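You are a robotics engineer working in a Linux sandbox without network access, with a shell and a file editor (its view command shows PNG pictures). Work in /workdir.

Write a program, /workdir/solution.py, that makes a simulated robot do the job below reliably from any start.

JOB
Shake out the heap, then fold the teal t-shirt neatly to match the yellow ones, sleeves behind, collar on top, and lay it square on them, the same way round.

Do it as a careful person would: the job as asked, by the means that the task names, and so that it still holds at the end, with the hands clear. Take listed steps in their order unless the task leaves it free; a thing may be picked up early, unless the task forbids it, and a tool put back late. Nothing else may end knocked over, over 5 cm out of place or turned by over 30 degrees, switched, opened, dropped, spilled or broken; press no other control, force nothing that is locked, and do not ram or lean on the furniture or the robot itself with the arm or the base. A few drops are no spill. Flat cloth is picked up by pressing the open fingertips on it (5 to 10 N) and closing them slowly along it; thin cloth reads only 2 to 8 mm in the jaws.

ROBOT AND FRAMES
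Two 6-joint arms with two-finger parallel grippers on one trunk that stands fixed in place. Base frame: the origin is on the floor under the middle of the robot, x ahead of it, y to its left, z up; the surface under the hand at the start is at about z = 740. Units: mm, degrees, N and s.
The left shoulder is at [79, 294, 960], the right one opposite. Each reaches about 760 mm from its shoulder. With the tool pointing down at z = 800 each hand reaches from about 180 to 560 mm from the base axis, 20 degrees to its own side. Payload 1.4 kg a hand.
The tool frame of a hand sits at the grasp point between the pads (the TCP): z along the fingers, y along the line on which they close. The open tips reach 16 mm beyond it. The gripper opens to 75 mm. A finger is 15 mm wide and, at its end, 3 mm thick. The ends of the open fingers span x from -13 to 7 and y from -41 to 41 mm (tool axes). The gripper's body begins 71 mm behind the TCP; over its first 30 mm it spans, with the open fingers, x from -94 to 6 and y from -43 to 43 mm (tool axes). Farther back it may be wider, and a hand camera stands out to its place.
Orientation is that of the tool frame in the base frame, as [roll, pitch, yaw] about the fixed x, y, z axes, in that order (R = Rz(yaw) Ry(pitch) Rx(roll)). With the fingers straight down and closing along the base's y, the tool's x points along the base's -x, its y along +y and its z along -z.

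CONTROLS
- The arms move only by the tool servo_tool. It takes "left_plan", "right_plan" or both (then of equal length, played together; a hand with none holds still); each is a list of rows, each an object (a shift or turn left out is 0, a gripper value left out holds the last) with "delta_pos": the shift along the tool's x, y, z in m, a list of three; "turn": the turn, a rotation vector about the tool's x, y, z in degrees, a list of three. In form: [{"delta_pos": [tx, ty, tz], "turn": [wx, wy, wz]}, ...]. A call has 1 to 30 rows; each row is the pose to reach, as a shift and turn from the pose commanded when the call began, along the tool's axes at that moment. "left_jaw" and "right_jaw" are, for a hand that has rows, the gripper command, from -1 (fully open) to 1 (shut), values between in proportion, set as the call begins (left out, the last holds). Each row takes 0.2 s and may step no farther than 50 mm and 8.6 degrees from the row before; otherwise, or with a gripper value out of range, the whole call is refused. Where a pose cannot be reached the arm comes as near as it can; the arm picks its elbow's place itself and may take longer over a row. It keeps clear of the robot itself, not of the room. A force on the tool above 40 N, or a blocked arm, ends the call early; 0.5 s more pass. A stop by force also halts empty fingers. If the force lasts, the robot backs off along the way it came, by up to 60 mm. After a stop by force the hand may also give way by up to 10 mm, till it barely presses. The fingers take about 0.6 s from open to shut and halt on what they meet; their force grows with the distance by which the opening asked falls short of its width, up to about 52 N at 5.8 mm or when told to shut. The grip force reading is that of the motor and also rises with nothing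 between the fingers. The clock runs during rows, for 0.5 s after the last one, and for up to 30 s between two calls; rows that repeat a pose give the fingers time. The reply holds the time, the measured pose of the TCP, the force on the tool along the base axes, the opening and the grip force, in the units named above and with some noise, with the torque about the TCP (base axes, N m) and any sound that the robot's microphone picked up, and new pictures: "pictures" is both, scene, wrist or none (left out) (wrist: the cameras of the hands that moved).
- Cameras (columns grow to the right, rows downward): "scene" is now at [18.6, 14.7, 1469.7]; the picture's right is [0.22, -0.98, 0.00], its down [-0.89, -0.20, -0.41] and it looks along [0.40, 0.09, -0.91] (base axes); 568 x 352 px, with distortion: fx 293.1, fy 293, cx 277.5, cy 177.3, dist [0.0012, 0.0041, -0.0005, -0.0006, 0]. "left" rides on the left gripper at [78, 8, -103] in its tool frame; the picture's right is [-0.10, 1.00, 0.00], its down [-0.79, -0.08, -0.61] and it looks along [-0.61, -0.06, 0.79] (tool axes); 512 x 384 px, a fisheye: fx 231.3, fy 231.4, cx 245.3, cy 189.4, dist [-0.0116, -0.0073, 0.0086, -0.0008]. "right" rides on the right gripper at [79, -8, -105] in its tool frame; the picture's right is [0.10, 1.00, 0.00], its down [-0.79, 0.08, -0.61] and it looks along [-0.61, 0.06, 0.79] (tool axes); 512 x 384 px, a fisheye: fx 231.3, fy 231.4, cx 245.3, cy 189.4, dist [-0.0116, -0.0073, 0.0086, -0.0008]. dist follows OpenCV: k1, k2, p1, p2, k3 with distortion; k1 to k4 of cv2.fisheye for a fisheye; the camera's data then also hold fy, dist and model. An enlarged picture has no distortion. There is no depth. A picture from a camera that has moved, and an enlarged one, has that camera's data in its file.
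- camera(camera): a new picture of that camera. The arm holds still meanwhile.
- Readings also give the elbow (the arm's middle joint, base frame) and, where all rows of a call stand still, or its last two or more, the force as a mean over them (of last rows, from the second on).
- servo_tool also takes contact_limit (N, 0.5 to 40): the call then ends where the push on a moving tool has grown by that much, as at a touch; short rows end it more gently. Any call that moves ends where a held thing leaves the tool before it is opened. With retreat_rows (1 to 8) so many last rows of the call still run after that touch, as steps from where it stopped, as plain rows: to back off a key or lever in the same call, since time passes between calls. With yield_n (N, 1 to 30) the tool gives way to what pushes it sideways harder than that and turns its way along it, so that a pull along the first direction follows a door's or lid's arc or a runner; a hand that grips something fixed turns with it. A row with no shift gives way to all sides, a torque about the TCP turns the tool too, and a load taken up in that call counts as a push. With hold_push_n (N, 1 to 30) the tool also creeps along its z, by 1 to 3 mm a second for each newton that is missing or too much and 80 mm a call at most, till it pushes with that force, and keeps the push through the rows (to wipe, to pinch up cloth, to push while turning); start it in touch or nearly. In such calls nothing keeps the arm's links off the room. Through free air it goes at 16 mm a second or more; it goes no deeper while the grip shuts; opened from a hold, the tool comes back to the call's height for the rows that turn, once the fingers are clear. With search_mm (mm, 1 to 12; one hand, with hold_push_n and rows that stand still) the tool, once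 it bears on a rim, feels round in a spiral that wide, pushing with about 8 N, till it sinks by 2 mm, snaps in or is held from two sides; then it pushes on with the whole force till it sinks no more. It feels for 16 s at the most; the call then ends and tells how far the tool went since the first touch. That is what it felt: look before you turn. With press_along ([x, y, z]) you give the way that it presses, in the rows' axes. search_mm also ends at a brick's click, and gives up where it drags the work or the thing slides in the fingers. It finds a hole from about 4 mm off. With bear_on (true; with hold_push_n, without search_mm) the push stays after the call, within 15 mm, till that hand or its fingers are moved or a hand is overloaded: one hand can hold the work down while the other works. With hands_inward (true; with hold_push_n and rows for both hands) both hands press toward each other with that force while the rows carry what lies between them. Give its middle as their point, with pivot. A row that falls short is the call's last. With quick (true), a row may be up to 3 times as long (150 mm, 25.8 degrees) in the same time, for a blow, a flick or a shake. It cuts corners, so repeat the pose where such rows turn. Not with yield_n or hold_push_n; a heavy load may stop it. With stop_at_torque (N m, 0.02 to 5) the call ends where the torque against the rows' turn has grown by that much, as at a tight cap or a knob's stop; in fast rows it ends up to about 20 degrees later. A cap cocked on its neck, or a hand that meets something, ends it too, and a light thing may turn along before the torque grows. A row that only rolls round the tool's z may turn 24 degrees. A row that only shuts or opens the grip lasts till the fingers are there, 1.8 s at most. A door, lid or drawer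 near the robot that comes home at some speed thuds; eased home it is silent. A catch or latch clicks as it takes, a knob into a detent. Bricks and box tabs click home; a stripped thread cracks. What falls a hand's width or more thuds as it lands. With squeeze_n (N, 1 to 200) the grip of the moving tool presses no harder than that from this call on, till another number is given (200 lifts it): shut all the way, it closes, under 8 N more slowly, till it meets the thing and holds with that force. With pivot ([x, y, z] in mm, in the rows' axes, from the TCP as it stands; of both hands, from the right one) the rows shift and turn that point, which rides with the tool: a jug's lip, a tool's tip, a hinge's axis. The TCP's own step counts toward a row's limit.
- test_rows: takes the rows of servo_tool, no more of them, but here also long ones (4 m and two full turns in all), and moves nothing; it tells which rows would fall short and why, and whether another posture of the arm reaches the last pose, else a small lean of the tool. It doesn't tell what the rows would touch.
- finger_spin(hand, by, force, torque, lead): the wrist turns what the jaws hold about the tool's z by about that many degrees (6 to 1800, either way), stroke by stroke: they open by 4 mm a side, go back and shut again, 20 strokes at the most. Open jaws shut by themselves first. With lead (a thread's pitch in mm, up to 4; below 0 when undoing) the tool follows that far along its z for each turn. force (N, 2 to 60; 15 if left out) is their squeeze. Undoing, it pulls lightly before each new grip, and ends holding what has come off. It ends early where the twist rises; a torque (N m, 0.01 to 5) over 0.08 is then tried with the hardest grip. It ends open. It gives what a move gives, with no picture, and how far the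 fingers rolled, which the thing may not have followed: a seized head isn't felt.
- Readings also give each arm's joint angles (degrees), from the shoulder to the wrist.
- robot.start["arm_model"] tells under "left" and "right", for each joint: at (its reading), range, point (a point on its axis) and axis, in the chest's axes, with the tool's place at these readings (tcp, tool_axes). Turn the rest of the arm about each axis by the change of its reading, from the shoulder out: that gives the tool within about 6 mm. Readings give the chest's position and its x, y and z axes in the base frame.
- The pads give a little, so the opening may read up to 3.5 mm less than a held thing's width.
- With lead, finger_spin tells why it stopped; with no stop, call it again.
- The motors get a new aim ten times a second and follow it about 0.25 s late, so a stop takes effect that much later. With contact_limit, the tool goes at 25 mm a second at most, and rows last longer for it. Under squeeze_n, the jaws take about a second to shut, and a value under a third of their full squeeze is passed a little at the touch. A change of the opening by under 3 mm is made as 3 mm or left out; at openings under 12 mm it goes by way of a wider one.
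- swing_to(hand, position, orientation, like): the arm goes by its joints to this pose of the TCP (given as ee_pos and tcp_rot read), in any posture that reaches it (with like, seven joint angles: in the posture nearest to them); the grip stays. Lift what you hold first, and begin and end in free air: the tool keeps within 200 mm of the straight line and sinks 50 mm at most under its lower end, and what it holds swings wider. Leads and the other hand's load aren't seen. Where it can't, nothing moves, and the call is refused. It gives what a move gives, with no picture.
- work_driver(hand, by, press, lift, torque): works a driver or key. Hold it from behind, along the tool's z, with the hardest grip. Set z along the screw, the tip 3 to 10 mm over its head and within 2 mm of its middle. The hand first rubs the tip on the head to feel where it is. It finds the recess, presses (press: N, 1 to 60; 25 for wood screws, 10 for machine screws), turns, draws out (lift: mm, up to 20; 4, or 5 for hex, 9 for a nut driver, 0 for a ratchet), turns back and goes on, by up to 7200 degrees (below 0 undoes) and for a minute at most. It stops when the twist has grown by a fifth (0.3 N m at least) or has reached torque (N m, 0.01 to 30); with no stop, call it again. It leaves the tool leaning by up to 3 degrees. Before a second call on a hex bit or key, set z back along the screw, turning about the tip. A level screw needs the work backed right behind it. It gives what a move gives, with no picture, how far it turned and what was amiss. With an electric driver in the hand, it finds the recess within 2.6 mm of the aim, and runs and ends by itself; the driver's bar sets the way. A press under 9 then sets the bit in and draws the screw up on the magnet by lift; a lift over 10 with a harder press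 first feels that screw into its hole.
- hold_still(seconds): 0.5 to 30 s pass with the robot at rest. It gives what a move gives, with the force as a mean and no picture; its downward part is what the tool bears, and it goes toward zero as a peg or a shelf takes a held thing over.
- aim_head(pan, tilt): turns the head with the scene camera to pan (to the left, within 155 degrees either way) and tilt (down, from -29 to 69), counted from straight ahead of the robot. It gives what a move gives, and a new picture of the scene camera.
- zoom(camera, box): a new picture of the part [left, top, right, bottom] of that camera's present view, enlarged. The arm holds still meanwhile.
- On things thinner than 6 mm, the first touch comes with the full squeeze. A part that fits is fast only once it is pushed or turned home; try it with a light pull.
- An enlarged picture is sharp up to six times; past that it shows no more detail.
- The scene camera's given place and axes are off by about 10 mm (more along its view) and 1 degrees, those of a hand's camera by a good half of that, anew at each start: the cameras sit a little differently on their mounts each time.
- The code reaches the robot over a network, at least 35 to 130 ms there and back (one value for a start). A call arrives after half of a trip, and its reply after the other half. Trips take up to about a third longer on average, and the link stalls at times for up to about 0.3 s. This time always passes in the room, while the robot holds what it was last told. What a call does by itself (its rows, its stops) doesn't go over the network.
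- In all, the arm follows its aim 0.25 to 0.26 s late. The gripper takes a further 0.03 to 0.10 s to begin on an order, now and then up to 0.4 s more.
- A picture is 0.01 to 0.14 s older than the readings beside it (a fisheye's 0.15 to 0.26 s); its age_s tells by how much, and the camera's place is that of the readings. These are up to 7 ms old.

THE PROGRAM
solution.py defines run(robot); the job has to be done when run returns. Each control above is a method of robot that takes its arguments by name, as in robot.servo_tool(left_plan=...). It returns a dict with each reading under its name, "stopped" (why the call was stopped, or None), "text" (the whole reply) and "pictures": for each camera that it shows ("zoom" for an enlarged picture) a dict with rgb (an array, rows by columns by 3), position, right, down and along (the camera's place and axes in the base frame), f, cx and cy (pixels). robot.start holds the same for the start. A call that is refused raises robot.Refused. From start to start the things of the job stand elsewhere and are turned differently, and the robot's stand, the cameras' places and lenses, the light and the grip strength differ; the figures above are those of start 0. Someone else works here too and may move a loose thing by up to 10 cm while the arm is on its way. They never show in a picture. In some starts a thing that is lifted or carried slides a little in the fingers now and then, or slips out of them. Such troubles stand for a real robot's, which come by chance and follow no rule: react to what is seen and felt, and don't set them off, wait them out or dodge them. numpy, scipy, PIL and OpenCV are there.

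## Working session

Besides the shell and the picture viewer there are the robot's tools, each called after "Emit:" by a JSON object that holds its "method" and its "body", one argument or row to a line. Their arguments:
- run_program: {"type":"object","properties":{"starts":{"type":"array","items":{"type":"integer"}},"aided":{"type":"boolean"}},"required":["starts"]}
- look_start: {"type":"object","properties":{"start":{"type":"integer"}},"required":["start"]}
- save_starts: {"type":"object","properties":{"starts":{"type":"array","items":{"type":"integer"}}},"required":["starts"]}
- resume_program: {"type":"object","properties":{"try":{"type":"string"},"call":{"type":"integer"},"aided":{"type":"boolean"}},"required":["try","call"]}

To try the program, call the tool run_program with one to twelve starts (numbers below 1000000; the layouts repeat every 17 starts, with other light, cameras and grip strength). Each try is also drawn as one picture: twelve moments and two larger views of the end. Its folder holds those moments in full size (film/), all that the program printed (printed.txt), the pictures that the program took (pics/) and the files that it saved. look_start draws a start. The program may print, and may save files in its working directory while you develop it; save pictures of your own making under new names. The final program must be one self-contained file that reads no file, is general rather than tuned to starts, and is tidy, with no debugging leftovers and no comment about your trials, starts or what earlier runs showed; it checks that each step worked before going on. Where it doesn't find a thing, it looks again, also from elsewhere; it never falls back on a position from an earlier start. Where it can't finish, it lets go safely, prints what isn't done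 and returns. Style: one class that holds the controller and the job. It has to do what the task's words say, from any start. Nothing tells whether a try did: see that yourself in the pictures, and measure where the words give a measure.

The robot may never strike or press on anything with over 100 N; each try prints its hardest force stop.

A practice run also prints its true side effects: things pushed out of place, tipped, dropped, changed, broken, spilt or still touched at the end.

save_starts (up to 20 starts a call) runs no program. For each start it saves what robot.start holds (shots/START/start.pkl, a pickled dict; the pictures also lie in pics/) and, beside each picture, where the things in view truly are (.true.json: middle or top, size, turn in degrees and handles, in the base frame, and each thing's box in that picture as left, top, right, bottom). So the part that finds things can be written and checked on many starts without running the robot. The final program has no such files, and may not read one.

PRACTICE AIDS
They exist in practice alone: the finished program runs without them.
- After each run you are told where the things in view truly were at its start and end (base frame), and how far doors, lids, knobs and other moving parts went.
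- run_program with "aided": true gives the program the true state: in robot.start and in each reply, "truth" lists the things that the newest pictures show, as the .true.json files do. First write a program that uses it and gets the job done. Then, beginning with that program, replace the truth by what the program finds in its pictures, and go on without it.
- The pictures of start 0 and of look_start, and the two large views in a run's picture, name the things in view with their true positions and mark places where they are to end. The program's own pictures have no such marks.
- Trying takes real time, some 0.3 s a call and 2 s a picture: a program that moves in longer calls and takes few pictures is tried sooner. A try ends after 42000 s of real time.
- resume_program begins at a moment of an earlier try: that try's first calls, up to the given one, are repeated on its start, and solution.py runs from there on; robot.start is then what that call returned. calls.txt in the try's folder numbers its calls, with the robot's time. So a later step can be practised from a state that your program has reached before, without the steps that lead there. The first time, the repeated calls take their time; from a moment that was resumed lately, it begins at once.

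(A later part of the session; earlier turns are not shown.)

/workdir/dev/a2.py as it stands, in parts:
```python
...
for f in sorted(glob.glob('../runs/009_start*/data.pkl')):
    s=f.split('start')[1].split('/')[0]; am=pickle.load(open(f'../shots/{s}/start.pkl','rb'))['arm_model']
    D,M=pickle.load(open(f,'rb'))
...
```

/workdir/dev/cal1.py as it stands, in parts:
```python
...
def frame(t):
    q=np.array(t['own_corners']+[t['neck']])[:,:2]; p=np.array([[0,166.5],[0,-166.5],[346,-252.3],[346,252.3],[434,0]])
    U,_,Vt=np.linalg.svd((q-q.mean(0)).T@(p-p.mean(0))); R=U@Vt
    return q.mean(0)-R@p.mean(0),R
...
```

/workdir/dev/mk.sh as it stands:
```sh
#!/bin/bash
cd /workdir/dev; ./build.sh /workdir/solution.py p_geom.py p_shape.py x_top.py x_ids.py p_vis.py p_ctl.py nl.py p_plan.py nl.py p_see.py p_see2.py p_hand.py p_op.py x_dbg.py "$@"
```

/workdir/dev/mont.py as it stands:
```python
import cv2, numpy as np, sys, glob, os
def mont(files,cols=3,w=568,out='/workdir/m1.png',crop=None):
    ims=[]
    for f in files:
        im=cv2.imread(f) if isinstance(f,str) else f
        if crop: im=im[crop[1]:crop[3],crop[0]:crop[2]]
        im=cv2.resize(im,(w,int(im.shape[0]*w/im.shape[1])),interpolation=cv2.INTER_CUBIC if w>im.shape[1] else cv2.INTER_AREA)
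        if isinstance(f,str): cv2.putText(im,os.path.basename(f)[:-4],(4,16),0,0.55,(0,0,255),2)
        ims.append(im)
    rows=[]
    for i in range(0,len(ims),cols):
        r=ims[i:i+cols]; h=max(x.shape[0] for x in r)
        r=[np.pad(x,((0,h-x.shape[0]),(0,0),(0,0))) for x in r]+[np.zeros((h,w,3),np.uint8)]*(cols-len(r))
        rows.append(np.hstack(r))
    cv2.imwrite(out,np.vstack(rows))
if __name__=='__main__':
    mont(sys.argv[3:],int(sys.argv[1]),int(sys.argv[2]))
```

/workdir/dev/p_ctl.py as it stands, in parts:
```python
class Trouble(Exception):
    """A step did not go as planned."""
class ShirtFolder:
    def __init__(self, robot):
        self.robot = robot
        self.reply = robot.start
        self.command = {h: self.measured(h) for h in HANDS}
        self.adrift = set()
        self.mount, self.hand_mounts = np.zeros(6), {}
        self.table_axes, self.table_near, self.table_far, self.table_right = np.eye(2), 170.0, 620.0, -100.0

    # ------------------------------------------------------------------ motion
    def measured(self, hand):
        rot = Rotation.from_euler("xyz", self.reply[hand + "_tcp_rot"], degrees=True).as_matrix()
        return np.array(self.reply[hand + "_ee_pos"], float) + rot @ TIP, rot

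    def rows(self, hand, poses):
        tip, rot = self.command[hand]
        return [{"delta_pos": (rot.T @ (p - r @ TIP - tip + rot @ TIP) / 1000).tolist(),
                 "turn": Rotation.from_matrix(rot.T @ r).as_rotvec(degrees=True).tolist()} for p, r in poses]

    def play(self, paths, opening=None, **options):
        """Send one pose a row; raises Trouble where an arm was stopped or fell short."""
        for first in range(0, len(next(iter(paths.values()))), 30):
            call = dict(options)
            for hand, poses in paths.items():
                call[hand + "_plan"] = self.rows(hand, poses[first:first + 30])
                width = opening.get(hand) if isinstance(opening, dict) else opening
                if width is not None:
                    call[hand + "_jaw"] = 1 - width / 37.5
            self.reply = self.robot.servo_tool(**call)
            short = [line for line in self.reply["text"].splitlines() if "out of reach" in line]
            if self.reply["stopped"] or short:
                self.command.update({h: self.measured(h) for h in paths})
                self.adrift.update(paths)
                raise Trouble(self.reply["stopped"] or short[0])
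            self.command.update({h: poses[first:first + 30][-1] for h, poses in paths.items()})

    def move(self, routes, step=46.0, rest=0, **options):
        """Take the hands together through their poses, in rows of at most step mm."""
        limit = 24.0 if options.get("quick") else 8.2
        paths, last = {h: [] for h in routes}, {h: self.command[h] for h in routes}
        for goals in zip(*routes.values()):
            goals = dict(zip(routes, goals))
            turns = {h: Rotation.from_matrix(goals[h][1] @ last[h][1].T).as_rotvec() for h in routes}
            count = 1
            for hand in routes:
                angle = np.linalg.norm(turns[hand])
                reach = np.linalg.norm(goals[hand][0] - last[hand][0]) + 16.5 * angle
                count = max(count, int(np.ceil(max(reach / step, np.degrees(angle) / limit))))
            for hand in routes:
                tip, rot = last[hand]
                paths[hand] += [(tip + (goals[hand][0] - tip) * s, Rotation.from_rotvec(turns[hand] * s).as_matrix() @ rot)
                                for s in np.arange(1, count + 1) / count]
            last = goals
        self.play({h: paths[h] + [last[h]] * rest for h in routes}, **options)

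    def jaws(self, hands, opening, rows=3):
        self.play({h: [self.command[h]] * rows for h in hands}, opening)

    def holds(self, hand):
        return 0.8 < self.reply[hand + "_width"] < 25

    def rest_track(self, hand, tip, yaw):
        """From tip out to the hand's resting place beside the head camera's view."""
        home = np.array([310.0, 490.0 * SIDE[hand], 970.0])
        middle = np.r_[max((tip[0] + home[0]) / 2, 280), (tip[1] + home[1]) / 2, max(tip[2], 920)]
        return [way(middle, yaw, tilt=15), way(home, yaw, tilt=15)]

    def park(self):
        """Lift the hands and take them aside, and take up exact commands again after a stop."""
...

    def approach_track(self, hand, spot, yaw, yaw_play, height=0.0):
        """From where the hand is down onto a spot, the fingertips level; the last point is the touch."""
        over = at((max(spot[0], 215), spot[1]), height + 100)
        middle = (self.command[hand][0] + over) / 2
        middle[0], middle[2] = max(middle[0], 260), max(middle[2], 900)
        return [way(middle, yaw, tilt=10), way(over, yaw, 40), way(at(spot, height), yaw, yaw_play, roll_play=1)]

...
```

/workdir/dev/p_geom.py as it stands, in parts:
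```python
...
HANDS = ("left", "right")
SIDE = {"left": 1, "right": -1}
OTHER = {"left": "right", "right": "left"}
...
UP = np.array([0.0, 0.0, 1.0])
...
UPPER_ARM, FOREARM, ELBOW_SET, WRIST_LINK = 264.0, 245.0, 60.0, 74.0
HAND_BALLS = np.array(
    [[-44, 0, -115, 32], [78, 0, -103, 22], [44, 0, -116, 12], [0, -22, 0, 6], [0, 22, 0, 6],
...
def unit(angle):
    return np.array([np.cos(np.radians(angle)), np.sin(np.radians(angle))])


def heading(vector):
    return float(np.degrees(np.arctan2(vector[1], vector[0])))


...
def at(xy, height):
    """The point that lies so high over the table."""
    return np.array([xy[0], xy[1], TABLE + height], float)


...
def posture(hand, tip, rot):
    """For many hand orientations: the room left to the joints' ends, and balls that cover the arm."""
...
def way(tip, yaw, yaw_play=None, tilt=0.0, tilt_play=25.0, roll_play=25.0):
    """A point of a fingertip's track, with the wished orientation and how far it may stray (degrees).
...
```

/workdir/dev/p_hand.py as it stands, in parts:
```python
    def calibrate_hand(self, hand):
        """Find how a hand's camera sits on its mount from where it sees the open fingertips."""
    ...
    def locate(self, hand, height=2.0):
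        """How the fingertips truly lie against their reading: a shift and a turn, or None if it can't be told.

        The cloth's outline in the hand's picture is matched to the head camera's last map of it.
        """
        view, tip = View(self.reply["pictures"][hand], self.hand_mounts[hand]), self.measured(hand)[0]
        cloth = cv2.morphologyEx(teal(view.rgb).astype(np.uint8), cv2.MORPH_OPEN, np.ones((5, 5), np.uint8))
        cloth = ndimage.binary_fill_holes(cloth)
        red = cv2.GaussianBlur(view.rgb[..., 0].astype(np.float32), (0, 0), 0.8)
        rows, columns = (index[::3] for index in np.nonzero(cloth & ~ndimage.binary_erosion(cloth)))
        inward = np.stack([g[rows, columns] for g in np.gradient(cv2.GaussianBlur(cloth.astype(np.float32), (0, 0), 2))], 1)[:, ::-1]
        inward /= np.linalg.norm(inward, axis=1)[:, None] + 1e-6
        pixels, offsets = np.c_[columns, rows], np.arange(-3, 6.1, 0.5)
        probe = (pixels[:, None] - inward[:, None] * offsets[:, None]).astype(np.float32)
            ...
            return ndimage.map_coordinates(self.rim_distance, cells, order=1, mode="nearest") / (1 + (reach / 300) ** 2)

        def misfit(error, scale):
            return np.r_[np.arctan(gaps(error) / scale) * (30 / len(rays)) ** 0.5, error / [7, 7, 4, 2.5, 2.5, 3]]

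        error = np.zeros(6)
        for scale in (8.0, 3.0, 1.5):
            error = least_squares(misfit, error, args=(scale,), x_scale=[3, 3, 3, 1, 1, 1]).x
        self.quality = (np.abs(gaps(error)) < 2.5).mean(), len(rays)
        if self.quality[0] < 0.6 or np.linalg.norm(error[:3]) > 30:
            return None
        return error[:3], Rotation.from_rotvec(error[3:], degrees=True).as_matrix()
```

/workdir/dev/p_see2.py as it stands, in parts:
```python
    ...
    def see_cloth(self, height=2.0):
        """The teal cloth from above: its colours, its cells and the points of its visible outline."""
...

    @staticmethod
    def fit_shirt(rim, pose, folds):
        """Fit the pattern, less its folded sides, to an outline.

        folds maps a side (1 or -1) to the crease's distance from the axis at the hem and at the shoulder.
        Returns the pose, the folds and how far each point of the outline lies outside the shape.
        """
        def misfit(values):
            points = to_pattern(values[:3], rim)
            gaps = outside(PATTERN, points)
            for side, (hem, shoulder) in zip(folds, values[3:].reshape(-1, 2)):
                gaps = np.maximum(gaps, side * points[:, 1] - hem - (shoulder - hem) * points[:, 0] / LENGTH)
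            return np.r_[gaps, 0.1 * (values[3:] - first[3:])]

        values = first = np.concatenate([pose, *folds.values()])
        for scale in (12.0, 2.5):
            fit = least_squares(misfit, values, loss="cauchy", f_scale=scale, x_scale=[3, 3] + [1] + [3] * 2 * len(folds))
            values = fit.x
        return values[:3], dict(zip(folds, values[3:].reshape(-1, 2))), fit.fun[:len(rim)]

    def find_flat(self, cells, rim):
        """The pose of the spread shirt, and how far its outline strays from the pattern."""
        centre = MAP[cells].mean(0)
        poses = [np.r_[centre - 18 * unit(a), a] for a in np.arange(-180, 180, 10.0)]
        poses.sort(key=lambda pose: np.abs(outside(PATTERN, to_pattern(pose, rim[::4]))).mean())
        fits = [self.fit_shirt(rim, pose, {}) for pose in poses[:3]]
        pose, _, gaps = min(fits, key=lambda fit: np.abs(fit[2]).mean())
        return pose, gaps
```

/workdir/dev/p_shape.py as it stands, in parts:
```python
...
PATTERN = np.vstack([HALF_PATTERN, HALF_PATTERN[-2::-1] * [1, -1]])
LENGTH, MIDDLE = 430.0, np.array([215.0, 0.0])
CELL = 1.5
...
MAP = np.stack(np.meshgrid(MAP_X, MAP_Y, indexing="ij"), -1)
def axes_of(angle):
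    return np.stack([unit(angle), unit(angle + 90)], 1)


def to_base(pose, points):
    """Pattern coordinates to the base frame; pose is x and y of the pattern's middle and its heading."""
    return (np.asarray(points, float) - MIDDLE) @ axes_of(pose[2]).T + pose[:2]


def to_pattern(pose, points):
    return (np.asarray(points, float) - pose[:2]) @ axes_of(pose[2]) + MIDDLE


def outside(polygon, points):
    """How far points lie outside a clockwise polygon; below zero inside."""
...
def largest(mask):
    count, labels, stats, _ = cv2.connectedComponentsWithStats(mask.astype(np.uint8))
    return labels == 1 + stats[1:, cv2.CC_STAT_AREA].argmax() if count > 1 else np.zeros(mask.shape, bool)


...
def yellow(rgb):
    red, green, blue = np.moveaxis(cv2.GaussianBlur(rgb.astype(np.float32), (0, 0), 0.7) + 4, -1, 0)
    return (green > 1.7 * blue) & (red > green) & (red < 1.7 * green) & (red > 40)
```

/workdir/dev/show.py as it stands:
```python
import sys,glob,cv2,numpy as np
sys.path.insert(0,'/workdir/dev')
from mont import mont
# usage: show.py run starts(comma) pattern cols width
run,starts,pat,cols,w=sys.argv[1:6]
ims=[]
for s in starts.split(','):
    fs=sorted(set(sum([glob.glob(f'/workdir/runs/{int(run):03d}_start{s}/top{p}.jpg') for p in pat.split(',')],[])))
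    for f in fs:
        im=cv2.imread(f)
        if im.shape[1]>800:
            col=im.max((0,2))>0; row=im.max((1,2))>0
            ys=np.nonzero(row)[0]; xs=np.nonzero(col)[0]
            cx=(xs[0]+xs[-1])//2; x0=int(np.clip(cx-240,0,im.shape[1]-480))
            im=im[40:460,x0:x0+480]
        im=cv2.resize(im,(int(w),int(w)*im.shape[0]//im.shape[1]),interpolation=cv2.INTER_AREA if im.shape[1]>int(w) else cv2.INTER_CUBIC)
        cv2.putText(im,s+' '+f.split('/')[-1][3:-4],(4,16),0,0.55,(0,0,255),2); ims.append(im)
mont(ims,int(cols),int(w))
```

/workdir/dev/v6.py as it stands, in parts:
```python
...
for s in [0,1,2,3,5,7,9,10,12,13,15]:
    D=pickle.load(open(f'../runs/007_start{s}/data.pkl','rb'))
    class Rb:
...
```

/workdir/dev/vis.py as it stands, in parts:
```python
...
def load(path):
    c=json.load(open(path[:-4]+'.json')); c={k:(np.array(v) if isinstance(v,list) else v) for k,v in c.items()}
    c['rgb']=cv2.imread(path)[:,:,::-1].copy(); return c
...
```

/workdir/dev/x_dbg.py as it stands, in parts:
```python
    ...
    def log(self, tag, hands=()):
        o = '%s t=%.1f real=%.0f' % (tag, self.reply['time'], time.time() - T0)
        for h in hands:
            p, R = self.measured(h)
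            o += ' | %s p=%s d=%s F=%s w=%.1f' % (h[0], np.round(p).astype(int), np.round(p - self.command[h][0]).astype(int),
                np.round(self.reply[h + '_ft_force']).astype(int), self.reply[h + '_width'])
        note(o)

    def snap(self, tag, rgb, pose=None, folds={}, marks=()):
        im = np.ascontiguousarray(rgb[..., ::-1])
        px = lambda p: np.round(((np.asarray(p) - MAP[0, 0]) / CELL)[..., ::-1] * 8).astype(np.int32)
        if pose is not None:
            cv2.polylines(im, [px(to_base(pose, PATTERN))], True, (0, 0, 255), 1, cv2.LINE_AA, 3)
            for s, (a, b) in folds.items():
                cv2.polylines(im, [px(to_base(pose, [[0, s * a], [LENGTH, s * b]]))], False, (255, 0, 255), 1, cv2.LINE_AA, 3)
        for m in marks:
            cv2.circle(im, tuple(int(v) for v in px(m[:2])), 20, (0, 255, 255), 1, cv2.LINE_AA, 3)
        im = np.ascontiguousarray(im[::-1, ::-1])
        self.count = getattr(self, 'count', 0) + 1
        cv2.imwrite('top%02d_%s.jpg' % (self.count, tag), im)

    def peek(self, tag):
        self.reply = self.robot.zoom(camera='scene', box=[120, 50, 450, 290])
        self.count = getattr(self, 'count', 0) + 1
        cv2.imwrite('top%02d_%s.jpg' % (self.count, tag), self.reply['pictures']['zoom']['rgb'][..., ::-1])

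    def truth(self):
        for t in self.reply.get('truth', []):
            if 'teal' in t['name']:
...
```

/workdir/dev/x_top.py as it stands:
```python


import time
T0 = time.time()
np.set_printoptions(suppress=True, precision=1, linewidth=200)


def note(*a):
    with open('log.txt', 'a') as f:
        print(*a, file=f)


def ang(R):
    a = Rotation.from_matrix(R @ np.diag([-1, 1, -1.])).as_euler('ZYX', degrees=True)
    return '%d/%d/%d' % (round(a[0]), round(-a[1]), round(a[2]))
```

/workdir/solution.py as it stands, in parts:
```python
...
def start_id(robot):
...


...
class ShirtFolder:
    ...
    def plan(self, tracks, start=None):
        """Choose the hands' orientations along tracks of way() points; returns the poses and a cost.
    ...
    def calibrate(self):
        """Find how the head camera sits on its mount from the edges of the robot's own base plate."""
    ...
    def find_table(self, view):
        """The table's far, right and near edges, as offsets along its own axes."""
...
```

View /workdir/m1.png

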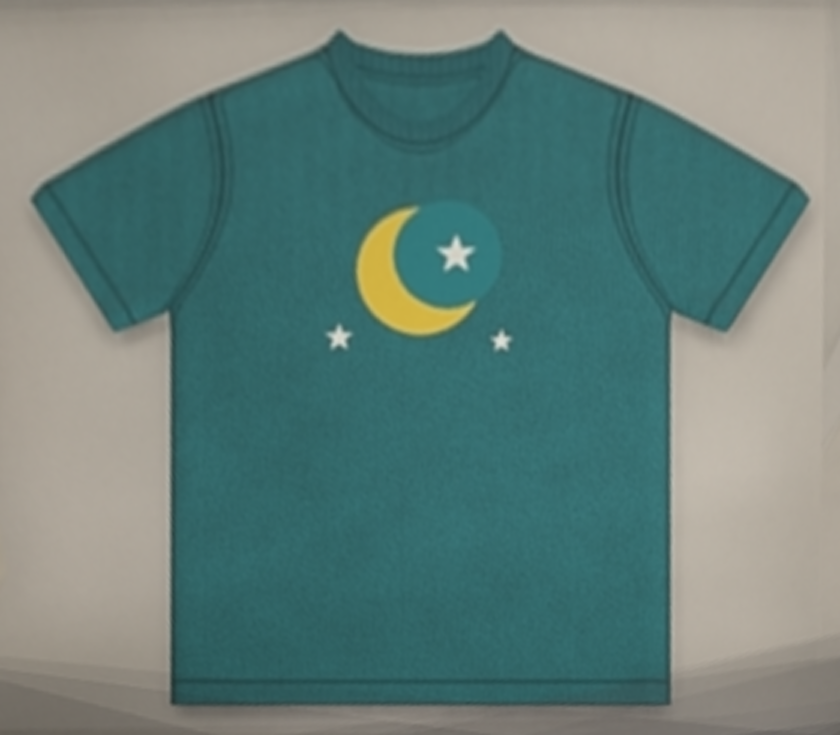

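```bash
cd /workdir/dev; python3 - <<'E'
s=open('p_ctl.py').read()
s=s[:s.index("    def approach_track")].rstrip()+'\n'
a=s.index("    def play("); b=s.index("    def move(")
s=s[:a]+'''    def play(self, paths, opening=None, **options):
        """Send one pose a row; raises Trouble where an arm was stopped or fell well short."""
        done, count = 0, len(next(iter(paths.values())))
        while done < count:
            call, last = dict(options), min(done + 30, count)
            for hand, poses in paths.items():
                call[hand + "_plan"] = self.rows(hand, poses[done:last])
                width = opening.get(hand) if isinstance(opening, dict) else opening
                if width is not None:
                    call[hand + "_jaw"] = 1 - width / 37.5
            self.reply = self.robot.servo_tool(**call)
            short = re.findall(r"out of reach.*?row (\\d+).*?short by ([\\d.]+) mm and ([\\d.]+) deg", self.reply["text"])
            if self.reply["stopped"] or "out of reach" in self.reply["text"]:
                self.adrift.update(paths)
                note('SHORT', self.reply["stopped"], [l for l in self.reply["text"].splitlines() if 'reach' in l])
                if self.reply["stopped"] or not short or max(float(v) for found in short for v in found[1:]) > 6:
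                    self.command.update({h: self.measured(h) for h in paths})
                    raise Trouble(self.reply["stopped"] or "a hand could not reach its place")
                last = done + int(short[0][0])
            self.command.update({h: poses[last - 1] for h, poses in paths.items()})
            done = last

'''+s[b:]
s=s.replace('''    def jaws(self, hands, opening, rows=3):
        self.play({h: [self.command[h]] * rows for h in hands}, opening)
''','''    def jaws(self, hands, opening):
        self.play({h: [self.command[h]] for h in hands}, opening)
''').replace("0.8 < self.reply","1.4 < self.reply")
s=s.replace("        self.mount, self.hand_mounts = np.zeros(6), {}\n","        self.mount, self.hand_mounts = np.zeros(6), {}\n        self.errors = {h: np.zeros(3) for h in HANDS}\n")
open('p_ctl.py','w').write(s)
s=open('p_geom.py').read()
if 'import re' not in s:
    s='import re\n\n'+s.replace("HAND_BALLS = np","JOINT_GIVE = 1 / np.array([80e3, 80e3, 80e3, 40e3, 30e3, 30e3])  # radians per N mm\nHAND_BALLS = np",1)
    open('p_geom.py','w').write(s)
s=open('p_shape.py').read()
if 'PRINT' not in s:
    s=s.replace("LENGTH, MIDDLE","PRINT = np.array([[279.6, 17.2], [300.7, -23.7], [245.0, 54.3], [243.0, -53.7]])  # the moon and the stars\nLENGTH, MIDDLE",1)
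    s=s.replace('''    """Pattern coordinates to the base frame; pose is x and y of the pattern's middle and its heading."""
    return (np.asarray(points, float) - MIDDLE) @ axes_of(pose[2]).T + pose[:2]''','''    """Pattern coordinates to the base frame. A pose is x and y of the middle, the heading and two stretches (%)."""
    return (np.asarray(points, float) - MIDDLE) * (1 + pose[3:] / 100) @ axes_of(pose[2]).T + pose[:2]''')
    s=s.replace("@ axes_of(pose[2]) + MIDDLE","@ axes_of(pose[2]) / (1 + pose[3:] / 100) + MIDDLE")
    open('p_shape.py','w').write(s)
s=open('p_see2.py').read()
s=s[:s.index("    @staticmethod")]+'''    @staticmethod
    def find_print(rgb, cells):
        """The pose of the shirt's chest by its print, and the marks that were seen (pattern, base); or None."""
        inner = ndimage.binary_erosion(cells, iterations=3)
        moon = largest(yellow(rgb) & inner)
        if moon.sum() * CELL**2 < 1100:
            return None
        red = rgb[..., 0].astype(float)
        labels, count = ndimage.label((red > 2.2 * np.median(red[inner]) + 15) & inner & ~ndimage.binary_dilation(moon, iterations=2))
        stars = np.array([MAP[labels == i].mean(0) for i in range(1, count + 1) if 45 < (labels == i).sum() * CELL**2 < 450])
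        centre, best = MAP[moon].mean(0), None
        for star in stars:
            angle = heading(star - centre) - heading(PRINT[1] - PRINT[0])
            gaps = np.linalg.norm((centre + (PRINT[1:] - PRINT[0]) @ axes_of(angle).T)[:, None] - stars, axis=-1)
            seen = gaps.min(1) < 14
            if seen[0] and seen.sum() > (1 if best is None else len(best[0]) - 1):
                best = PRINT[np.r_[True, seen]], np.vstack([centre, stars[gaps.argmin(1)[seen]]])
        if best is None:
            return None
        own, found = (points - points.mean(0) for points in best)
        angle = np.degrees(np.arctan2((own[:, 0] * found[:, 1] - own[:, 1] * found[:, 0]).sum(), (own * found).sum()))
        return np.r_[best[1].mean(0) + axes_of(angle) @ (MIDDLE - best[0].mean(0)), angle, 0, 0], best

    @staticmethod
    def fit_shirt(rim, pose, marks):
        """Fit the pattern, less what is folded under, to the outline and the print.

        Returns the pose, the creases and how far each point of the outline lies outside that shape. The
        creases map a side (1, -1) to its v at the hem and the shoulder, and 0 to the cross fold's u at v = -95 and 95.
        """
        u, v = to_pattern(pose, rim).T
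        creases = {}
        for side in (1, -1):
            if (side * v).max() < 205:
                edge = side * v[(side * v > 50) & (np.abs(u - 320) < 60)]
                creases[side] = np.full(2, np.median(edge) if len(edge) else 95.0)
        if u.min() > 110:
            creases[0] = np.full(2, np.percentile(u, 10))

        def gaps(values):
            points = to_pattern(values[:5], rim)
            (u, v), beyond = points.T, outside(PATTERN, points)
            for side, (first, second) in zip(creases, values[5:].reshape(-1, 2)):
                line = side * v - first - (second - first) * u / LENGTH if side else first + (second - first) * (v + 95) / 190 - u
                beyond = np.maximum(beyond, line)
            return beyond

        def misfit(values, scale):
            return np.r_[np.arctan(gaps(values) / scale) * (40 / len(rim)) ** 0.5, (to_base(values[:5], marks[0]) - marks[1]).ravel() / 4,
                         values[3:5] / 2.5, (values[5:] - start[5:]) / 100]

        values = start = np.concatenate([pose, *creases.values()])
        for scale in (12.0, 4.0):
            values = least_squares(misfit, values, args=(scale,)).x
        return values[:5], dict(zip(creases, values[5:].reshape(-1, 2))), gaps(values)
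'''
open('p_see2.py','w').write(s)
s=open('x_dbg.py').read()
s=s.replace("px(to_base(pose, [[0, s * a], [LENGTH, s * b]]))","px(to_base(pose, [[0, s * a], [LENGTH, s * b]] if s else [[a, -95], [b, 95]]))")
open('x_dbg.py','w').write(s)
E
cat > p_op.py <<'E'

    # ------------------------------------------------------------------ handling cloth

    def give(self, hand, force):
        """The shift and turn that must be commanded beyond a touch for the soft arm to press so hard on the table."""
        model, tip = self.arm_model[hand], self.measured(hand)[0]
        rot, origin, columns = np.eye(3), np.array(self.reply["chest position"], float), []
        for before, now, point, axis in zip(model["at"], self.reply[hand + "_joint angles"], model["point"], model["axis"]):
            if any(axis):
                columns.append(np.r_[np.cross(rot @ axis, tip - origin - rot @ point), rot @ axis])
                turn = Rotation.from_rotvec(np.multiply(axis, now - before), degrees=True).as_matrix()
                origin, rot = origin + rot @ (point - turn @ point), rot @ turn
        jacobian = np.array(columns).T
        motion = jacobian @ (JOINT_GIVE * jacobian[2] * -force)
        return motion[:3], Rotation.from_rotvec(motion[3:]).as_matrix()

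    def plan_grip(self, tracks, start=None):
        """Plan to reach the first point of each track, follow the track and draw back."""
        whole = {}
        for hand, track in tracks.items():
            (first, yaw, _), (last, last_yaw, _) = track[0], track[-1]
            over = np.r_[max(first[0], 215), first[1], first[2] + 100]
            middle = (self.command[hand][0] + over) / 2
            middle[0], middle[2] = max(middle[0], 260), max(middle[2], 900)
            clear = np.r_[max(last[0], 215), last[1], last[2] + 70]
            whole[hand] = [way(middle, yaw, tilt=10), way(over, yaw), *track, way(clear, last_yaw),
                           *self.rest_track(hand, clear, last_yaw)]
        return self.plan(whole, start)

    def take_aim(self, goals, height):
        """From just above their goals, see where the hands truly are; returns the goals as the arms will read them."""
        aims = {}
        for hand, (tip, rot) in goals.items():
            seen = self.locate(hand, height)
            note('  aim', hand[0], None if seen is None else (seen[0], Rotation.from_matrix(rot.T @ seen[1] @ rot).as_rotvec(degrees=True)), self.quality)
            if seen is not None:
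                self.errors[hand] = seen[0]
                slope = (seen[1] @ self.measured(hand)[1])[2, 1]
                across = np.cross(rot[:, 1], UP)
                level = Rotation.from_rotvec(across * np.clip(rot[2, 1] - slope, -0.07, 0.07)).as_matrix() @ rot
                if posture(hand, tip, level[None])[0][0] > 1:
                    rot = level
            aims[hand] = tip - self.errors[hand], rot
        return aims

    def pinch(self, aims, opening, force=9.0):
        """Press the open fingertips on the cloth and close them along it; a hand that misses tries again."""
        for attempt in range(3):
            for rise in (10.0, 2.0):
                self.move({h: [(tip + rise * UP + (self.command[h][0] - self.measured(h)[0]) * [1, 1, 0], rot)]
                           for h, (tip, rot) in aims.items()}, step=25, opening=opening + 8 * attempt)
            self.log(' low', aims)
            press = {}
            for hand, (tip, rot) in aims.items():
                shift, turn = self.give(hand, force + 3 * attempt)
                lag = np.clip(self.measured(hand)[0][2] - tip[2] - 2, 0, 20)
                press[hand] = [(self.command[hand][0] - lag * UP + shift, turn @ rot)]
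            self.move(press, step=20)
            self.log(' press', aims)
            self.jaws(aims, 0)
            self.log(' shut', aims)
            note('   off', {h: self.measured(h)[0] - aims[h][0] for h in aims})
            self.move({h: [(tip + 2 * UP, rot)] for h, (tip, rot) in aims.items()}, step=25)
            aims = {h: aim for h, aim in aims.items() if not self.holds(h)}
            if not aims:
                return
            self.move({h: [(tip + 25 * UP, rot)] for h, (tip, rot) in aims.items()}, opening=opening + 8 * attempt + 8)
        raise Trouble("the fingers closed on nothing")

    def handle(self, tracks, opening=30.0, step=30.0, peeks=(), release=45.0, height=2.0, force=9.0):
        """Pinch the cloth at the first point of each track, lead it along, let go and park."""
        poses, cost = self.plan_grip(tracks)
        note('plan', round(cost), {h: [ang(r) for p, r in poses[h][2:-3]] for h in poses})
        self.move({h: p[:2] + [(p[2][0] + 40 * UP, p[2][1])] for h, p in poses.items()}, opening=opening, rest=2, pictures="wrist")
        self.pinch(self.take_aim({h: p[2] for h, p in poses.items()}, height), opening, force)
        poses = {h: [(tip - self.errors[h], rot) for tip, rot in p[:-2]] + p[-2:] for h, p in poses.items()}
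        first = 3
        for k in peeks:
            self.move({h: p[first:k + 3] for h, p in poses.items()}, step=step)
            first = k + 3
            self.log('at%d' % k, poses)
            self.peek('peek')
        if first < len(next(iter(poses.values()))) - 3:
            self.move({h: p[first:-3] for h, p in poses.items()}, step=step)
        self.log('end', poses)
        self.jaws(poses, release)
        self.move({h: p[-3:] for h, p in poses.items()})
        self.park()
E
sed -i 's/        self.adrift = set()/        self.adrift = set()\n        self.arm_model = robot.start.get("arm_model") or ARM_MODEL(robot)/' p_ctl.py
cat >> x_top.py <<'E'


def ARM_MODEL(robot):
    return {'left': %s,
            'right': %s}
E
python3 - <<'E'
import pickle
d=pickle.load(open('/workdir/shots/0/start.pkl','rb'))['arm_model']
s=open('/workdir/dev/x_top.py').read().replace("{'left': %s,","{'left': %r,"%d['left']).replace("'right': %s}","'right': %r}"%d['right']); open('/workdir/dev/x_top.py','w').write(s)
E
cat > x_e6.py <<'E'

    def look(self, tag):
        rgb, cells, rim = self.see_cloth()
        found = self.find_print(rgb, cells)
        if found is None:
            self.snap(tag, rgb)
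            raise Trouble('no print')
        pose, folds, gaps = self.fit_shirt(rim, *found)
        note('LOOK', tag, pose, folds, 'gaps', np.abs(gaps).mean().round(1), gaps.min().round(), gaps.max().round(), 'area', round(cells.sum() * CELL**2))
        self.truth()
        self.snap(tag, rgb, pose, folds)
        return pose, folds

    def turn(self, pose, goal, grips, height, n=6):
        tracks = {}
        for hand, uv in grips.items():
            track = []
            for s in np.linspace(0, 1, n + 1):
                p = pose + (goal - pose) * s
                p[3:] = pose[3:] if s == 0 else 0
                h = 0 if s == 0 else 3 if s == 1 else height
                track.append(way(at(to_base(p, uv), h), p[2], roll_play=1 if s in (0, 1) else 20))
            tracks[hand] = track
        self.handle(tracks)

    def fold_side(self, pose, side, arc, us=(30, 395), width=(88, 88), peeks=(), stretch=4):
        tracks = {}
        flat = np.r_[pose[:3], 0, pose[4]]
        for hand, u, w, st in (('right', us[0], width[0], -stretch), ('left', us[1], width[1], stretch)):
            track = [way(at(to_base(pose, (u, side * w)), 0), pose[2], 6, roll_play=1)]
            for v, z in arc:
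                track.append(way(at(to_base(flat, (u + st, side * (w + v))), z), pose[2], 10, roll_play=25 if z > 10 else 3))
            tracks[hand] = track
        self.handle(tracks, peeks=peeks)

    def half(self, pose, arc, grips, u=212, peeks=(), opening=30):
        tracks = {}
        for hand, v in grips.items():
            track = [way(at(to_base(pose, (u, v)), 2), pose[2] + 90, 5, roll_play=1)]
            for du, z in arc:
                track.append(way(at(to_base(pose, (u + du, v)), z), pose[2] + 90, 10, roll_play=25 if z > 15 else 3))
            tracks[hand] = track
        self.handle(tracks, peeks=peeks, opening=opening, height=6)

    def job(self):
        sid = start_id(self.robot)
        for h in HANDS:
            if h not in self.reply['pictures']:
                self.jaws([h], 75)
                self.reply = self.robot.camera(camera=h)
            self.calibrate_hand(h)
        self.park()
        self.head = self.calibrate()
        self.find_table(self.head)
        pose, _ = self.look('start')
        arcs = [[(-15, 60), (-55, 130), (-115, 175), (-165, 185), (-150, 160), (-100, 115), (-50, 60), (0, 5)],
                [(-15, 60), (-55, 130), (-110, 180), (-140, 190), (-130, 160), (-70, 110), (-20, 55), (25, 5)]]
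        arc = arcs[sid in (3, 15, 7)]
        goal = np.array([410, 35 + (50 if sid == 7 else 0), 72., 0, 0])
        self.turn(pose, goal, {'left': (375, 150), 'right': (45, -125)}, 10)
        pose, _ = self.look('turned')
        self.fold_side(pose, -1, arc, peeks=(4,))
        pose, folds = self.look('fold1')
        self.fold_side(pose, 1, arc, peeks=(4,))
        pose, folds = self.look('fold2')
        arc = [(10, 60), (40, 140), (90, 210), (130, 240), (120, 205), (60, 150), (-10, 80), (-80, 12)]
        self.half(pose, arc, {'left': 0} if sid in (0, 3) else {'left': 65, 'right': -65}, peeks=(4,))
        self.look('half')


def run(robot):
    c = ShirtFolder(robot)
    try:
        c.job()
    except Trouble as e:
        note('TROUBLE', e)
        c.peek('trouble')
E
sed -i 's/        self.quality = (np.abs/        self.quality = (np.abs/; s/        view, tip = View(self.reply\["pictures"\]\[hand\], self.hand_mounts\[hand\]), self.measured(hand)\[0\]/        self.quality = None\n&/' p_hand.py
./mk.sh x_e6.py
cat > v7.py <<'E'
exec(open('../solution.py').read())
import pickle,time,glob
for s in [0,5,9]:
    D=pickle.load(open(f'../runs/007_start{s}/data.pkl','rb'))
    class Rb:
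        start=D['start']; it=iter([3,1,0])
        def aim_head(self,**k): return D['views'][next(self.it)]
        def camera(self,**k): return D['views'][4]
        def zoom(self,**k): return D['views'][5]
    c=ShirtFolder(Rb()); print(c.give('left',9)[0], Rotation.from_matrix(c.give('left',9)[1]).as_rotvec(degrees=True))
    v=c.calibrate(); c.find_table(v); rgb,cells,rim=c.see_cloth(); f=c.find_print(rgb,cells); p,cr,g=c.fit_shirt(rim,*f); print(f[0],len(f[1][0]),p,cr,np.abs(g).mean())
exec(open('s1.py').read().split('def ang')[0].split('\n',2)[2].replace('P()','c'))
def half(C,al,w,sg):
    u=unit(al); v=unit(al+90); T={}
    for h in HANDS:
        q=C+sg*SIDE[h]*w*v
        T[h]=[way(at(q,0),al+90,4,roll_play=1),way(at(q+40*u,140),al+90,10),way(at(q+130*u,240),al+90,10),way(at(q-80*u,12),al+90,10)]
    return T
for al in (55,72,85):
  for cx in (370,430):
    for sg in (1,-1):
        P,cost=c.plan(half(np.array([cx,35.]),al,65,sg),{}); print(al,cx,sg,round(cost),{h:[ang(r) for _,r in P[h]] for h in P})
E
python3 v7.py
```

```text
[ -3.2   1.6 -13.8] [0.9 2.4 0. ]
[442.4  75.5   3.    0.    0. ] 4 [442.7  75.6   3.2  -0.8  -0.7] {} 0.464323192479098
[ -4.9   1.1 -15.2] [0.6 2.7 0. ]
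[409.5  80.3  -8.1   0.    0. ] 4 [409.7  80.   -8.1  -0.6  -0.6] {} 0.5003848309983341
[ -3.8   4.3 -17.2] [ 2.1  2.2 -0. ]
[433.6 -37.7  -7.6   0.    0. ] 4 [433.8 -37.6  -7.4  -0.4  -0.4] {} 0.4664640980146186
55 370 1 14 {'left': ['-35/15/0', '-35/15/0', '-35/10/0', '-35/10/-10'], 'right': ['-35/-20/0', '-35/-25/20', '-35/-20/40', '-35/-15/30']}
55 370 -1 30 {'left': ['-35/25/0', '-35/25/-10', '-35/30/-20', '-35/10/-30'], 'right': ['145/-30/0', '145/-20/-10', '145/-15/-30', '145/5/-10']}
55 430 1 18 {'left': ['-35/35/0', '-35/30/0', '-35/20/-10', '-35/15/-10'], 'right': ['145/0/0', '145/0/-20', '145/0/-40', '145/15/-40']}
55 430 -1 20 {'left': ['-35/20/0', '-35/25/0', '-25/30/0', '-35/25/0'], 'right': ['145/-35/0', '145/-30/-10', '155/-30/-30', '145/-25/-20']}
72 370 1 19 {'left': ['-18/40/0', '-18/35/-10', '-18/15/-10', '-18/5/-10'], 'right': ['-18/5/0', '-18/5/20', '-18/5/40', '-18/5/40']}
72 370 -1 37 {'left': ['-28/25/0', '-18/15/-10', '-18/15/-10', '-18/10/-10'], 'right': ['162/-25/0', '162/-20/-10', '162/-15/-20', '162/-5/-30']}
72 430 1 38 {'left': ['-18/40/0', '-18/30/0', '-18/20/0', '-18/15/0'], 'right': ['-18/15/0', '-18/15/30', '-18/25/40', '-18/20/40']}
72 430 -1 13 {'left': ['-18/20/0', '-18/25/0', '-18/25/0', '-18/25/0'], 'right': ['162/-35/0', '162/-30/-10', '162/-30/-20', '162/-30/-10']}
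85 370 1 20 {'left': ['-5/40/0', '-5/30/0', '-5/15/0', '-5/10/0'], 'right': ['-5/5/0', '-5/15/30', '-5/15/40', '-5/10/40']}
85 370 -1 13 {'left': ['-5/0/0', '-5/0/-10', '-5/5/-20', '-5/5/-20'], 'right': ['-5/35/0', '-5/40/0', '-5/40/10', '-5/35/10']}
85 430 1 43 {'left': ['-5/40/0', '-5/30/0', '-5/20/0', '-5/15/0'], 'right': ['-5/15/0', '-5/15/30', '-5/30/40', '-5/25/40']}
85 430 -1 24 {'left': ['-5/10/0', '-5/10/-20', '-5/15/-20', '-5/10/-20'], 'right': ['-5/40/0', '-5/35/10', '-5/30/20', '-5/25/20']}
```

```bash
cd /workdir/dev; python3 - <<'E'
s=open('x_e6.py').read()
s=s.replace('''        self.handle(tracks, peeks=peeks, opening=opening, height=6)''','''        if len(tracks) == 2:
            tracks = min(tracks, {h: tracks[OTHER[h]] for h in HANDS}, key=lambda t: self.plan_grip(t)[1])
        self.handle(tracks, peeks=peeks, opening=opening, height=6)''')
open('x_e6.py','w').write(s)
E
./mk.sh x_e6.py
```

```text
(no output)
```

Emit:
{"method": "run_program", "body": {
  "starts": [0,3,9,15,7,2],
  "aided": true
}}

```text
start 0: the program ran to its end; ended at 109 s after 57 calls; force stops 0; side effects: none; picture: runs/010_start0/film.png
truly, at the start (base frame, mm): teal t-shirt middle [461.0, 77.0, 742.0], its own corners (two of the hem, then the upper outer ends) [[220.0, 230.0, 742.0], [239.0, -102.0, 742.0], [589.0, -169.0, 743.0], [561.0, 335.0, 743.0]], the middle of its top edge [663.0, 88.0, 742.0], 100% lying open; folded yellow t-shirt middle [441.0, 492.0, 771.0], turned -57.0 degrees; folded yellow t-shirt middle [448.0, 497.0, 750.0], turned -60.0 degrees
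truly, at the end (base frame, mm): teal t-shirt middle [446.0, 89.0, 768.0], its own corners (two of the hem, then the upper outer ends) [[392.0, 47.0, 741.0], [512.0, 13.0, 747.0], [456.0, 126.0, 741.0], [475.0, 144.0, 746.0]], the middle of its top edge [516.0, 195.0, 746.0], 20% lying open; folded yellow t-shirt middle [441.0, 492.0, 771.0], turned -57.0 degrees; folded yellow t-shirt middle [448.0, 497.0, 750.0], turned -60.0 degrees; tea towel middle [-61.0, 650.0, 913.0], its own corners [[116.0, 552.0, 911.0], [113.0, 556.0, 913.0], [107.0, 555.0, 914.0], [102.0, 554.0, 916.0]], 27% lying open

start 3: the program ran to its end; ended at 114 s after 57 calls; force stops 0; side effects: none; picture: runs/010_start3/film.png
truly, at the start (base frame, mm): teal t-shirt middle [427.0, 3.0, 742.0], its own corners (two of the hem, then the upper outer ends) [[237.0, 215.0, 742.0], [165.0, -110.0, 742.0], [485.0, -268.0, 743.0], [594.0, 224.0, 743.0]], the middle of its top edge [625.0, -41.0, 742.0], 100% lying open; folded yellow t-shirt middle [530.0, 452.0, 771.0], turned -88.0 degrees; folded yellow t-shirt middle [542.0, 461.0, 750.0], turned -91.0 degrees
truly, at the end (base frame, mm): teal t-shirt middle [422.0, 74.0, 763.0], its own corners (two of the hem, then the upper outer ends) [[450.0, 24.0, 747.0], [481.0, 70.0, 741.0], [426.0, 121.0, 741.0], [456.0, 138.0, 744.0]], the middle of its top edge [485.0, 174.0, 745.0], 23% lying open; tea towel middle [122.0, 718.0, 913.0], its own corners [[258.0, 568.0, 911.0], [257.0, 573.0, 913.0], [251.0, 574.0, 914.0], [246.0, 575.0, 916.0]], 27% lying open; folded yellow t-shirt middle [530.0, 452.0, 771.0], turned -88.0 degrees; folded yellow t-shirt middle [542.0, 461.0, 750.0], turned -91.0 degrees
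truly, parts that move: blender speed dial turns from 0 (shut) to 120 (open) degrees: 0 at the start, 0 to 0 on the way, 0 at the end

start 9: the program ran to its end; ended at 109 s after 57 calls; force stops 1, the hardest at 45 N; side effects: tee is still touched; picture: runs/010_start9/film.png
truly, at the start (base frame, mm): teal t-shirt middle [451.0, -39.0, 742.0], its own corners (two of the hem, then the upper outer ends) [[243.0, 156.0, 742.0], [200.0, -174.0, 742.0], [532.0, -304.0, 743.0], [598.0, 196.0, 743.0]], the middle of its top edge [652.0, -65.0, 742.0], 100% lying open; folded yellow t-shirt middle [499.0, 355.0, 771.0], turned -112.0 degrees; folded yellow t-shirt middle [508.0, 354.0, 750.0], turned -115.0 degrees
truly, at the end (base frame, mm): teal t-shirt middle [448.0, 50.0, 748.0], its own corners (two of the hem, then the upper outer ends) [[354.0, -159.0, 742.0], [390.0, -158.0, 742.0], [443.0, 178.0, 741.0], [526.0, 134.0, 749.0]], the middle of its top edge [485.0, 238.0, 742.0], 48% lying open; folded yellow t-shirt middle [499.0, 355.0, 771.0], turned -112.0 degrees; folded yellow t-shirt middle [508.0, 354.0, 750.0], turned -115.0 degrees
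truly, parts that move: blender speed dial turns from 0 (shut) to 120 (open) degrees: 0 at the start, 0 to 0 on the way, 0 at the end

start 15: the program ran to its end; ended at 95 s after 47 calls; force stops 0; side effects: tee is still touched; picture: runs/010_start15/film.png
truly, at the start (base frame, mm): teal t-shirt middle [464.0, 23.0, 742.0], its own corners (two of the hem, then the upper outer ends) [[255.0, 218.0, 742.0], [213.0, -113.0, 742.0], [546.0, -242.0, 743.0], [609.0, 259.0, 743.0]], the middle of its top edge [665.0, -3.0, 742.0], 100% lying open; folded yellow t-shirt middle [525.0, 418.0, 771.0], turned -89.0 degrees; folded yellow t-shirt middle [537.0, 426.0, 750.0], turned -91.0 degrees
truly, at the end (base frame, mm): teal t-shirt middle [442.0, 54.0, 749.0], its own corners (two of the hem, then the upper outer ends) [[327.0, -150.0, 742.0], [388.0, -140.0, 742.0], [425.0, 171.0, 741.0], [506.0, 130.0, 745.0]], the middle of its top edge [490.0, 245.0, 742.0], 51% lying open; folded yellow t-shirt middle [525.0, 418.0, 771.0], turned -89.0 degrees; folded yellow t-shirt middle [537.0, 426.0, 750.0], turned -91.0 degrees
truly, parts that move: blender speed dial turns from 0 (shut) to 120 (open) degrees: 0 at the start, 0 to 0 on the way, 0 at the end

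start 7: the program ran to its end; ended at 103 s after 51 calls; force stops 0; side effects: none; picture: runs/010_start7/film.png
truly, at the start (base frame, mm): teal t-shirt middle [480.0, 156.0, 742.0], its own corners (two of the hem, then the upper outer ends) [[244.0, 317.0, 742.0], [252.0, -16.0, 742.0], [600.0, -93.0, 743.0], [588.0, 411.0, 743.0]], the middle of its top edge [682.0, 161.0, 742.0], 100% lying open; folded yellow t-shirt middle [379.0, 601.0, 771.0], turned -84.0 degrees; folded yellow t-shirt middle [389.0, 606.0, 750.0], turned -87.0 degrees
truly, at the end (base frame, mm): teal t-shirt middle [447.0, 122.0, 750.0], its own corners (two of the hem, then the upper outer ends) [[357.0, -87.0, 742.0], [422.0, -55.0, 742.0], [458.0, 217.0, 741.0], [499.0, 213.0, 749.0]], the middle of its top edge [489.0, 310.0, 742.0], 52% lying open

start 2: the program ran to its end; ended at 106 s after 51 calls; force stops 0; side effects: none; picture: runs/010_start2/film.png
truly, at the start (base frame, mm): teal t-shirt middle [449.0, -44.0, 742.0], its own corners (two of the hem, then the upper outer ends) [[263.0, 172.0, 742.0], [184.0, -151.0, 742.0], [500.0, -317.0, 743.0], [620.0, 173.0, 743.0]], the middle of its top edge [646.0, -93.0, 742.0], 100% lying open; folded yellow t-shirt middle [455.0, 437.0, 771.0], turned -103.0 degrees; folded yellow t-shirt middle [466.0, 438.0, 750.0], turned -106.0 degrees
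truly, at the end (base frame, mm): teal t-shirt middle [429.0, 54.0, 748.0], its own corners (two of the hem, then the upper outer ends) [[325.0, -159.0, 742.0], [390.0, -165.0, 741.0], [460.0, 159.0, 741.0], [501.0, 142.0, 745.0]], the middle of its top edge [471.0, 247.0, 742.0], 50% lying open; folded yellow t-shirt middle [455.0, 437.0, 771.0], turned -103.0 degrees; folded yellow t-shirt middle [466.0, 438.0, 750.0], turned -106.0 degrees
truly, parts that move: blender speed dial turns from 0 (shut) to 120 (open) degrees: 0 at the start, 0 to 0 on the way, 0 at the end
```

```bash
cd /workdir; for s in 0 3 9 15 7 2; do echo "== $s"; grep -E "LOOK|TROUBLE|SHORT|off" runs/010_start$s/log.txt | sed 's/array//g' | cut -c1-200; done; python3 dev/show.py 10 0,3,9,15,7,2 '*turned,*fold1,05*,*fold2,08*,07_trouble' 8 240
```

```text
== 0
LOOK start [443.2  75.7   3.2  -0.5  -0.4] {} gaps 0.5 -2.0 1.0 area 158614
   off {'left': ([-0.4,  0.4,  1.9]), 'right': ([-1.2,  1.8,  3.4])}
LOOK turned [410.   42.6  70.5  -2.4  -3.5] {} gaps 2.2 -14.0 6.0 area 149882
   off {'right': ([-0.9, -3.2,  1.8]), 'left': ([ 1.1, -2.6,  1.1])}
LOOK fold1 [434.9  42.5  70.8  -2.7  -3.6] {-1: ([77.6, 88.7])} gaps 4.1 -35.0 5.0 area 105034
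   off {'right': ([ 2.7, -3.1,  0.1]), 'left': ([ 0.7, -2.8,  0.2])}
LOOK fold2 [444.   51.2  73.9  -2.4   0.9] {1: ([97.6, 82.8]), -1: ([53. , 91.3])} gaps 2.6 -10.0 6.0 area 69680
   off {'left': ([-3.6, -2.8,  2. ])}
TROUBLE no print
== 3
LOOK start [411.    6.1 -12.4  -0.   -0.1] {} gaps 0.5 -2.0 2.0 area 158659
   off {'left': ([ 8.3, -3.3,  3. ]), 'right': ([-4. ,  4.6,  3.1])}
LOOK turned [397.1  35.8  71.4  -2.6  -2.9] {} gaps 6.2 -23.0 15.0 area 146016
   off {'right': ([-4.1, -1.2, -1.3]), 'left': ([-2. , -3. , -1.5])}
LOOK fold1 [445.1  20.1  73.8  -2.   -2.3] {-1: ([74.9, 97.1])} gaps 3.1 -12.0 4.0 area 110606
   off {'right': ([-0.4, -2.3, -1.5]), 'left': ([-3.7, -2.5, -1.4])}
LOOK fold2 [416.   26.9  74.   -1.3  -2.7] {1: ([96.1, 90.5]), -1: ([ 84.2, 100.8])} gaps 1.8 -10.0 6.0 area 78075
   off {'left': ([-3.9, -0.9, -1.1])}
TROUBLE no print
== 9
LOOK start [433.8 -37.9  -7.5  -0.2  -0.2] {} gaps 0.4 -2.0 1.0 area 159404
   off {'left': ([ 0.4, -0.7,  3.7]), 'right': ([1.1, 1.3, 3. ])}
LOOK turned [416.   39.6  70.7  -2.4  -4.5] {} gaps 2.6 -9.0 8.0 area 149672
   off {'right': ([-3.3, -2.6,  1. ]), 'left': ([ 4.2, -1. , -3.1])}
   off {'left': ([16.1, -2.6, -1.8])}
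SHORT None ['left hand out of reach, approached as far as the arm can: row 2 (row 2: joint 4 at its end (1 is at the shoulder); short by 5.0 mm and 0.0 degrees)']
LOOK fold1 [446.9  31.5  74.9  -1.8  -3.5] {-1: ([ 41.2, 113.3])} gaps 2.4 -15.0 8.0 area 107172
   off {'right': ([-1. , -0. ,  3.5]), 'left': ([ 0.3, -0.5, -2.5])}
LOOK fold2 [442.3  32.2  75.5  -1.6  -2. ] {1: ([95. , 86.9]), -1: ([ 76.8, 101.4])} gaps 1.4 -11.0 3.0 area 75978
SHORT None ["right hand out of reach, approached as far as the arm can: row 1 (row 1: the arm can't take that pose from this posture; short by 6.0 mm and 0.0 degrees)"]
SHORT stopped in row 4 (left hand): the force on the tool passed its limit at 45 N (the readings are from after the stop) (hand on the other arm); the commanded pose is now the measured one ["right ha
TROUBLE stopped in row 4 (left hand): the force on the tool passed its limit at 45 N (the readings are from after the stop) (hand on the other arm); the commanded pose is now the measured one
== 15
LOOK start [447.7  24.1  -7.4  -0.3  -0.4] {} gaps 0.5 -2.0 1.0 area 158985
   off {'left': ([-3. ,  1.2,  3.8]), 'right': ([-1.7,  0.5,  3.2])}
LOOK turned [412.2  39.6  71.6  -2.1  -2.5] {} gaps 3.1 -11.0 5.0 area 150327
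   off {'right': ([-0.7, -1.6,  2.1]), 'left': ([-2.1, -1.9,  0.1])}
LOOK fold1 [453.6  25.3  72.4  -2.1  -2.5] {-1: ([71.2, 95. ])} gaps 2.3 -4.0 15.0 area 112210
   off {'right': ([ 1. , -0.6,  1.8]), 'left': ([-1.8, -1.7, -0.5])}
LOOK fold2 [441.3  34.1  77.1  -1.8   1.8] {1: ([122.9,  79.8]), -1: ([61.2, 95. ])} gaps 1.7 -11.0 3.0 area 78574
SHORT None ["right hand out of reach, approached as far as the arm can: row 1 (row 1: the arm can't take that pose from this posture; short by 10.0 mm and 0.0 degrees)"]
TROUBLE a hand could not reach its place
== 7
LOOK start [462.6 155.8   1.5  -0.1  -0.2] {} gaps 0.5 -1.0 1.0 area 159496
   off {'left': ([6.4, 0.1, 2.9]), 'right': ([-1.6, -0.3,  2.5])}
   off {'right': ([-2.2, -1.4,  2.6])}
LOOK turned [417.3  96.   71.7  -3.5  -2.6] {} gaps 3.0 -15.0 7.0 area 148203
   off {'right': ([-1.8, -1.1,  3. ]), 'left': ([ 4.5, -2.1,  2.3])}
LOOK fold1 [460.8  91.3  75.6  -2.6  -3.7] {-1: ([ 66.3, 101.1])} gaps 2.6 -11.0 9.0 area 108436
   off {'right': ([-0.4, -1.2, -0.9]), 'left': ([-1.9, -1. , -0. ])}
LOOK fold2 [444.   99.2  77.   -2.1   0.4] {1: ([105.7,  83.3]), -1: ([ 76.1, 101. ])} gaps 2.2 -15.0 6.0 area 78707
SHORT None ['left hand out of reach, approached as far as the arm can: row 15 (row 15: the arm would meet the other arm; short by 10.0 mm and 1.0 degrees)']
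TROUBLE a hand could not reach its place
== 2
LOOK start [433.4 -40.5 -13.7  -0.1  -0.2] {} gaps 0.5 -2.0 1.0 area 159534
   off {'left': ([ 7. , -4.2,  2.9]), 'right': ([-0.6,  2.3,  3.1])}
   off {'right': ([-1.4, -1.2,  2.4])}
LOOK turned [406.6  38.2  71.   -2.9  -3.3] {} gaps 4.2 -20.0 7.0 area 147308
   off {'right': ([ 0.5, -2.6,  2.7]), 'left': ([-0.9, -0.4, -0. ])}
LOOK fold1 [435.3  37.2  75.3  -2.6  -4.3] {-1: ([ 56.7, 101.1])} gaps 3.4 -18.0 5.0 area 104366
   off {'right': ([ 7.8, -0.5,  2.5]), 'left': ([-2. , -0.8, -1.7])}
LOOK fold2 [435.5  36.6  78.   -1.8  -0.5] {1: ([115.6,  81.2]), -1: ([66.1, 95.2])} gaps 2.1 -16.0 4.0 area 76277
SHORT None ['left hand out of reach, approached as far as the arm can: row 15 (row 15: the arm would meet the other arm; short by 8.0 mm and 6.0 degrees)']
TROUBLE a hand could not reach its place
```

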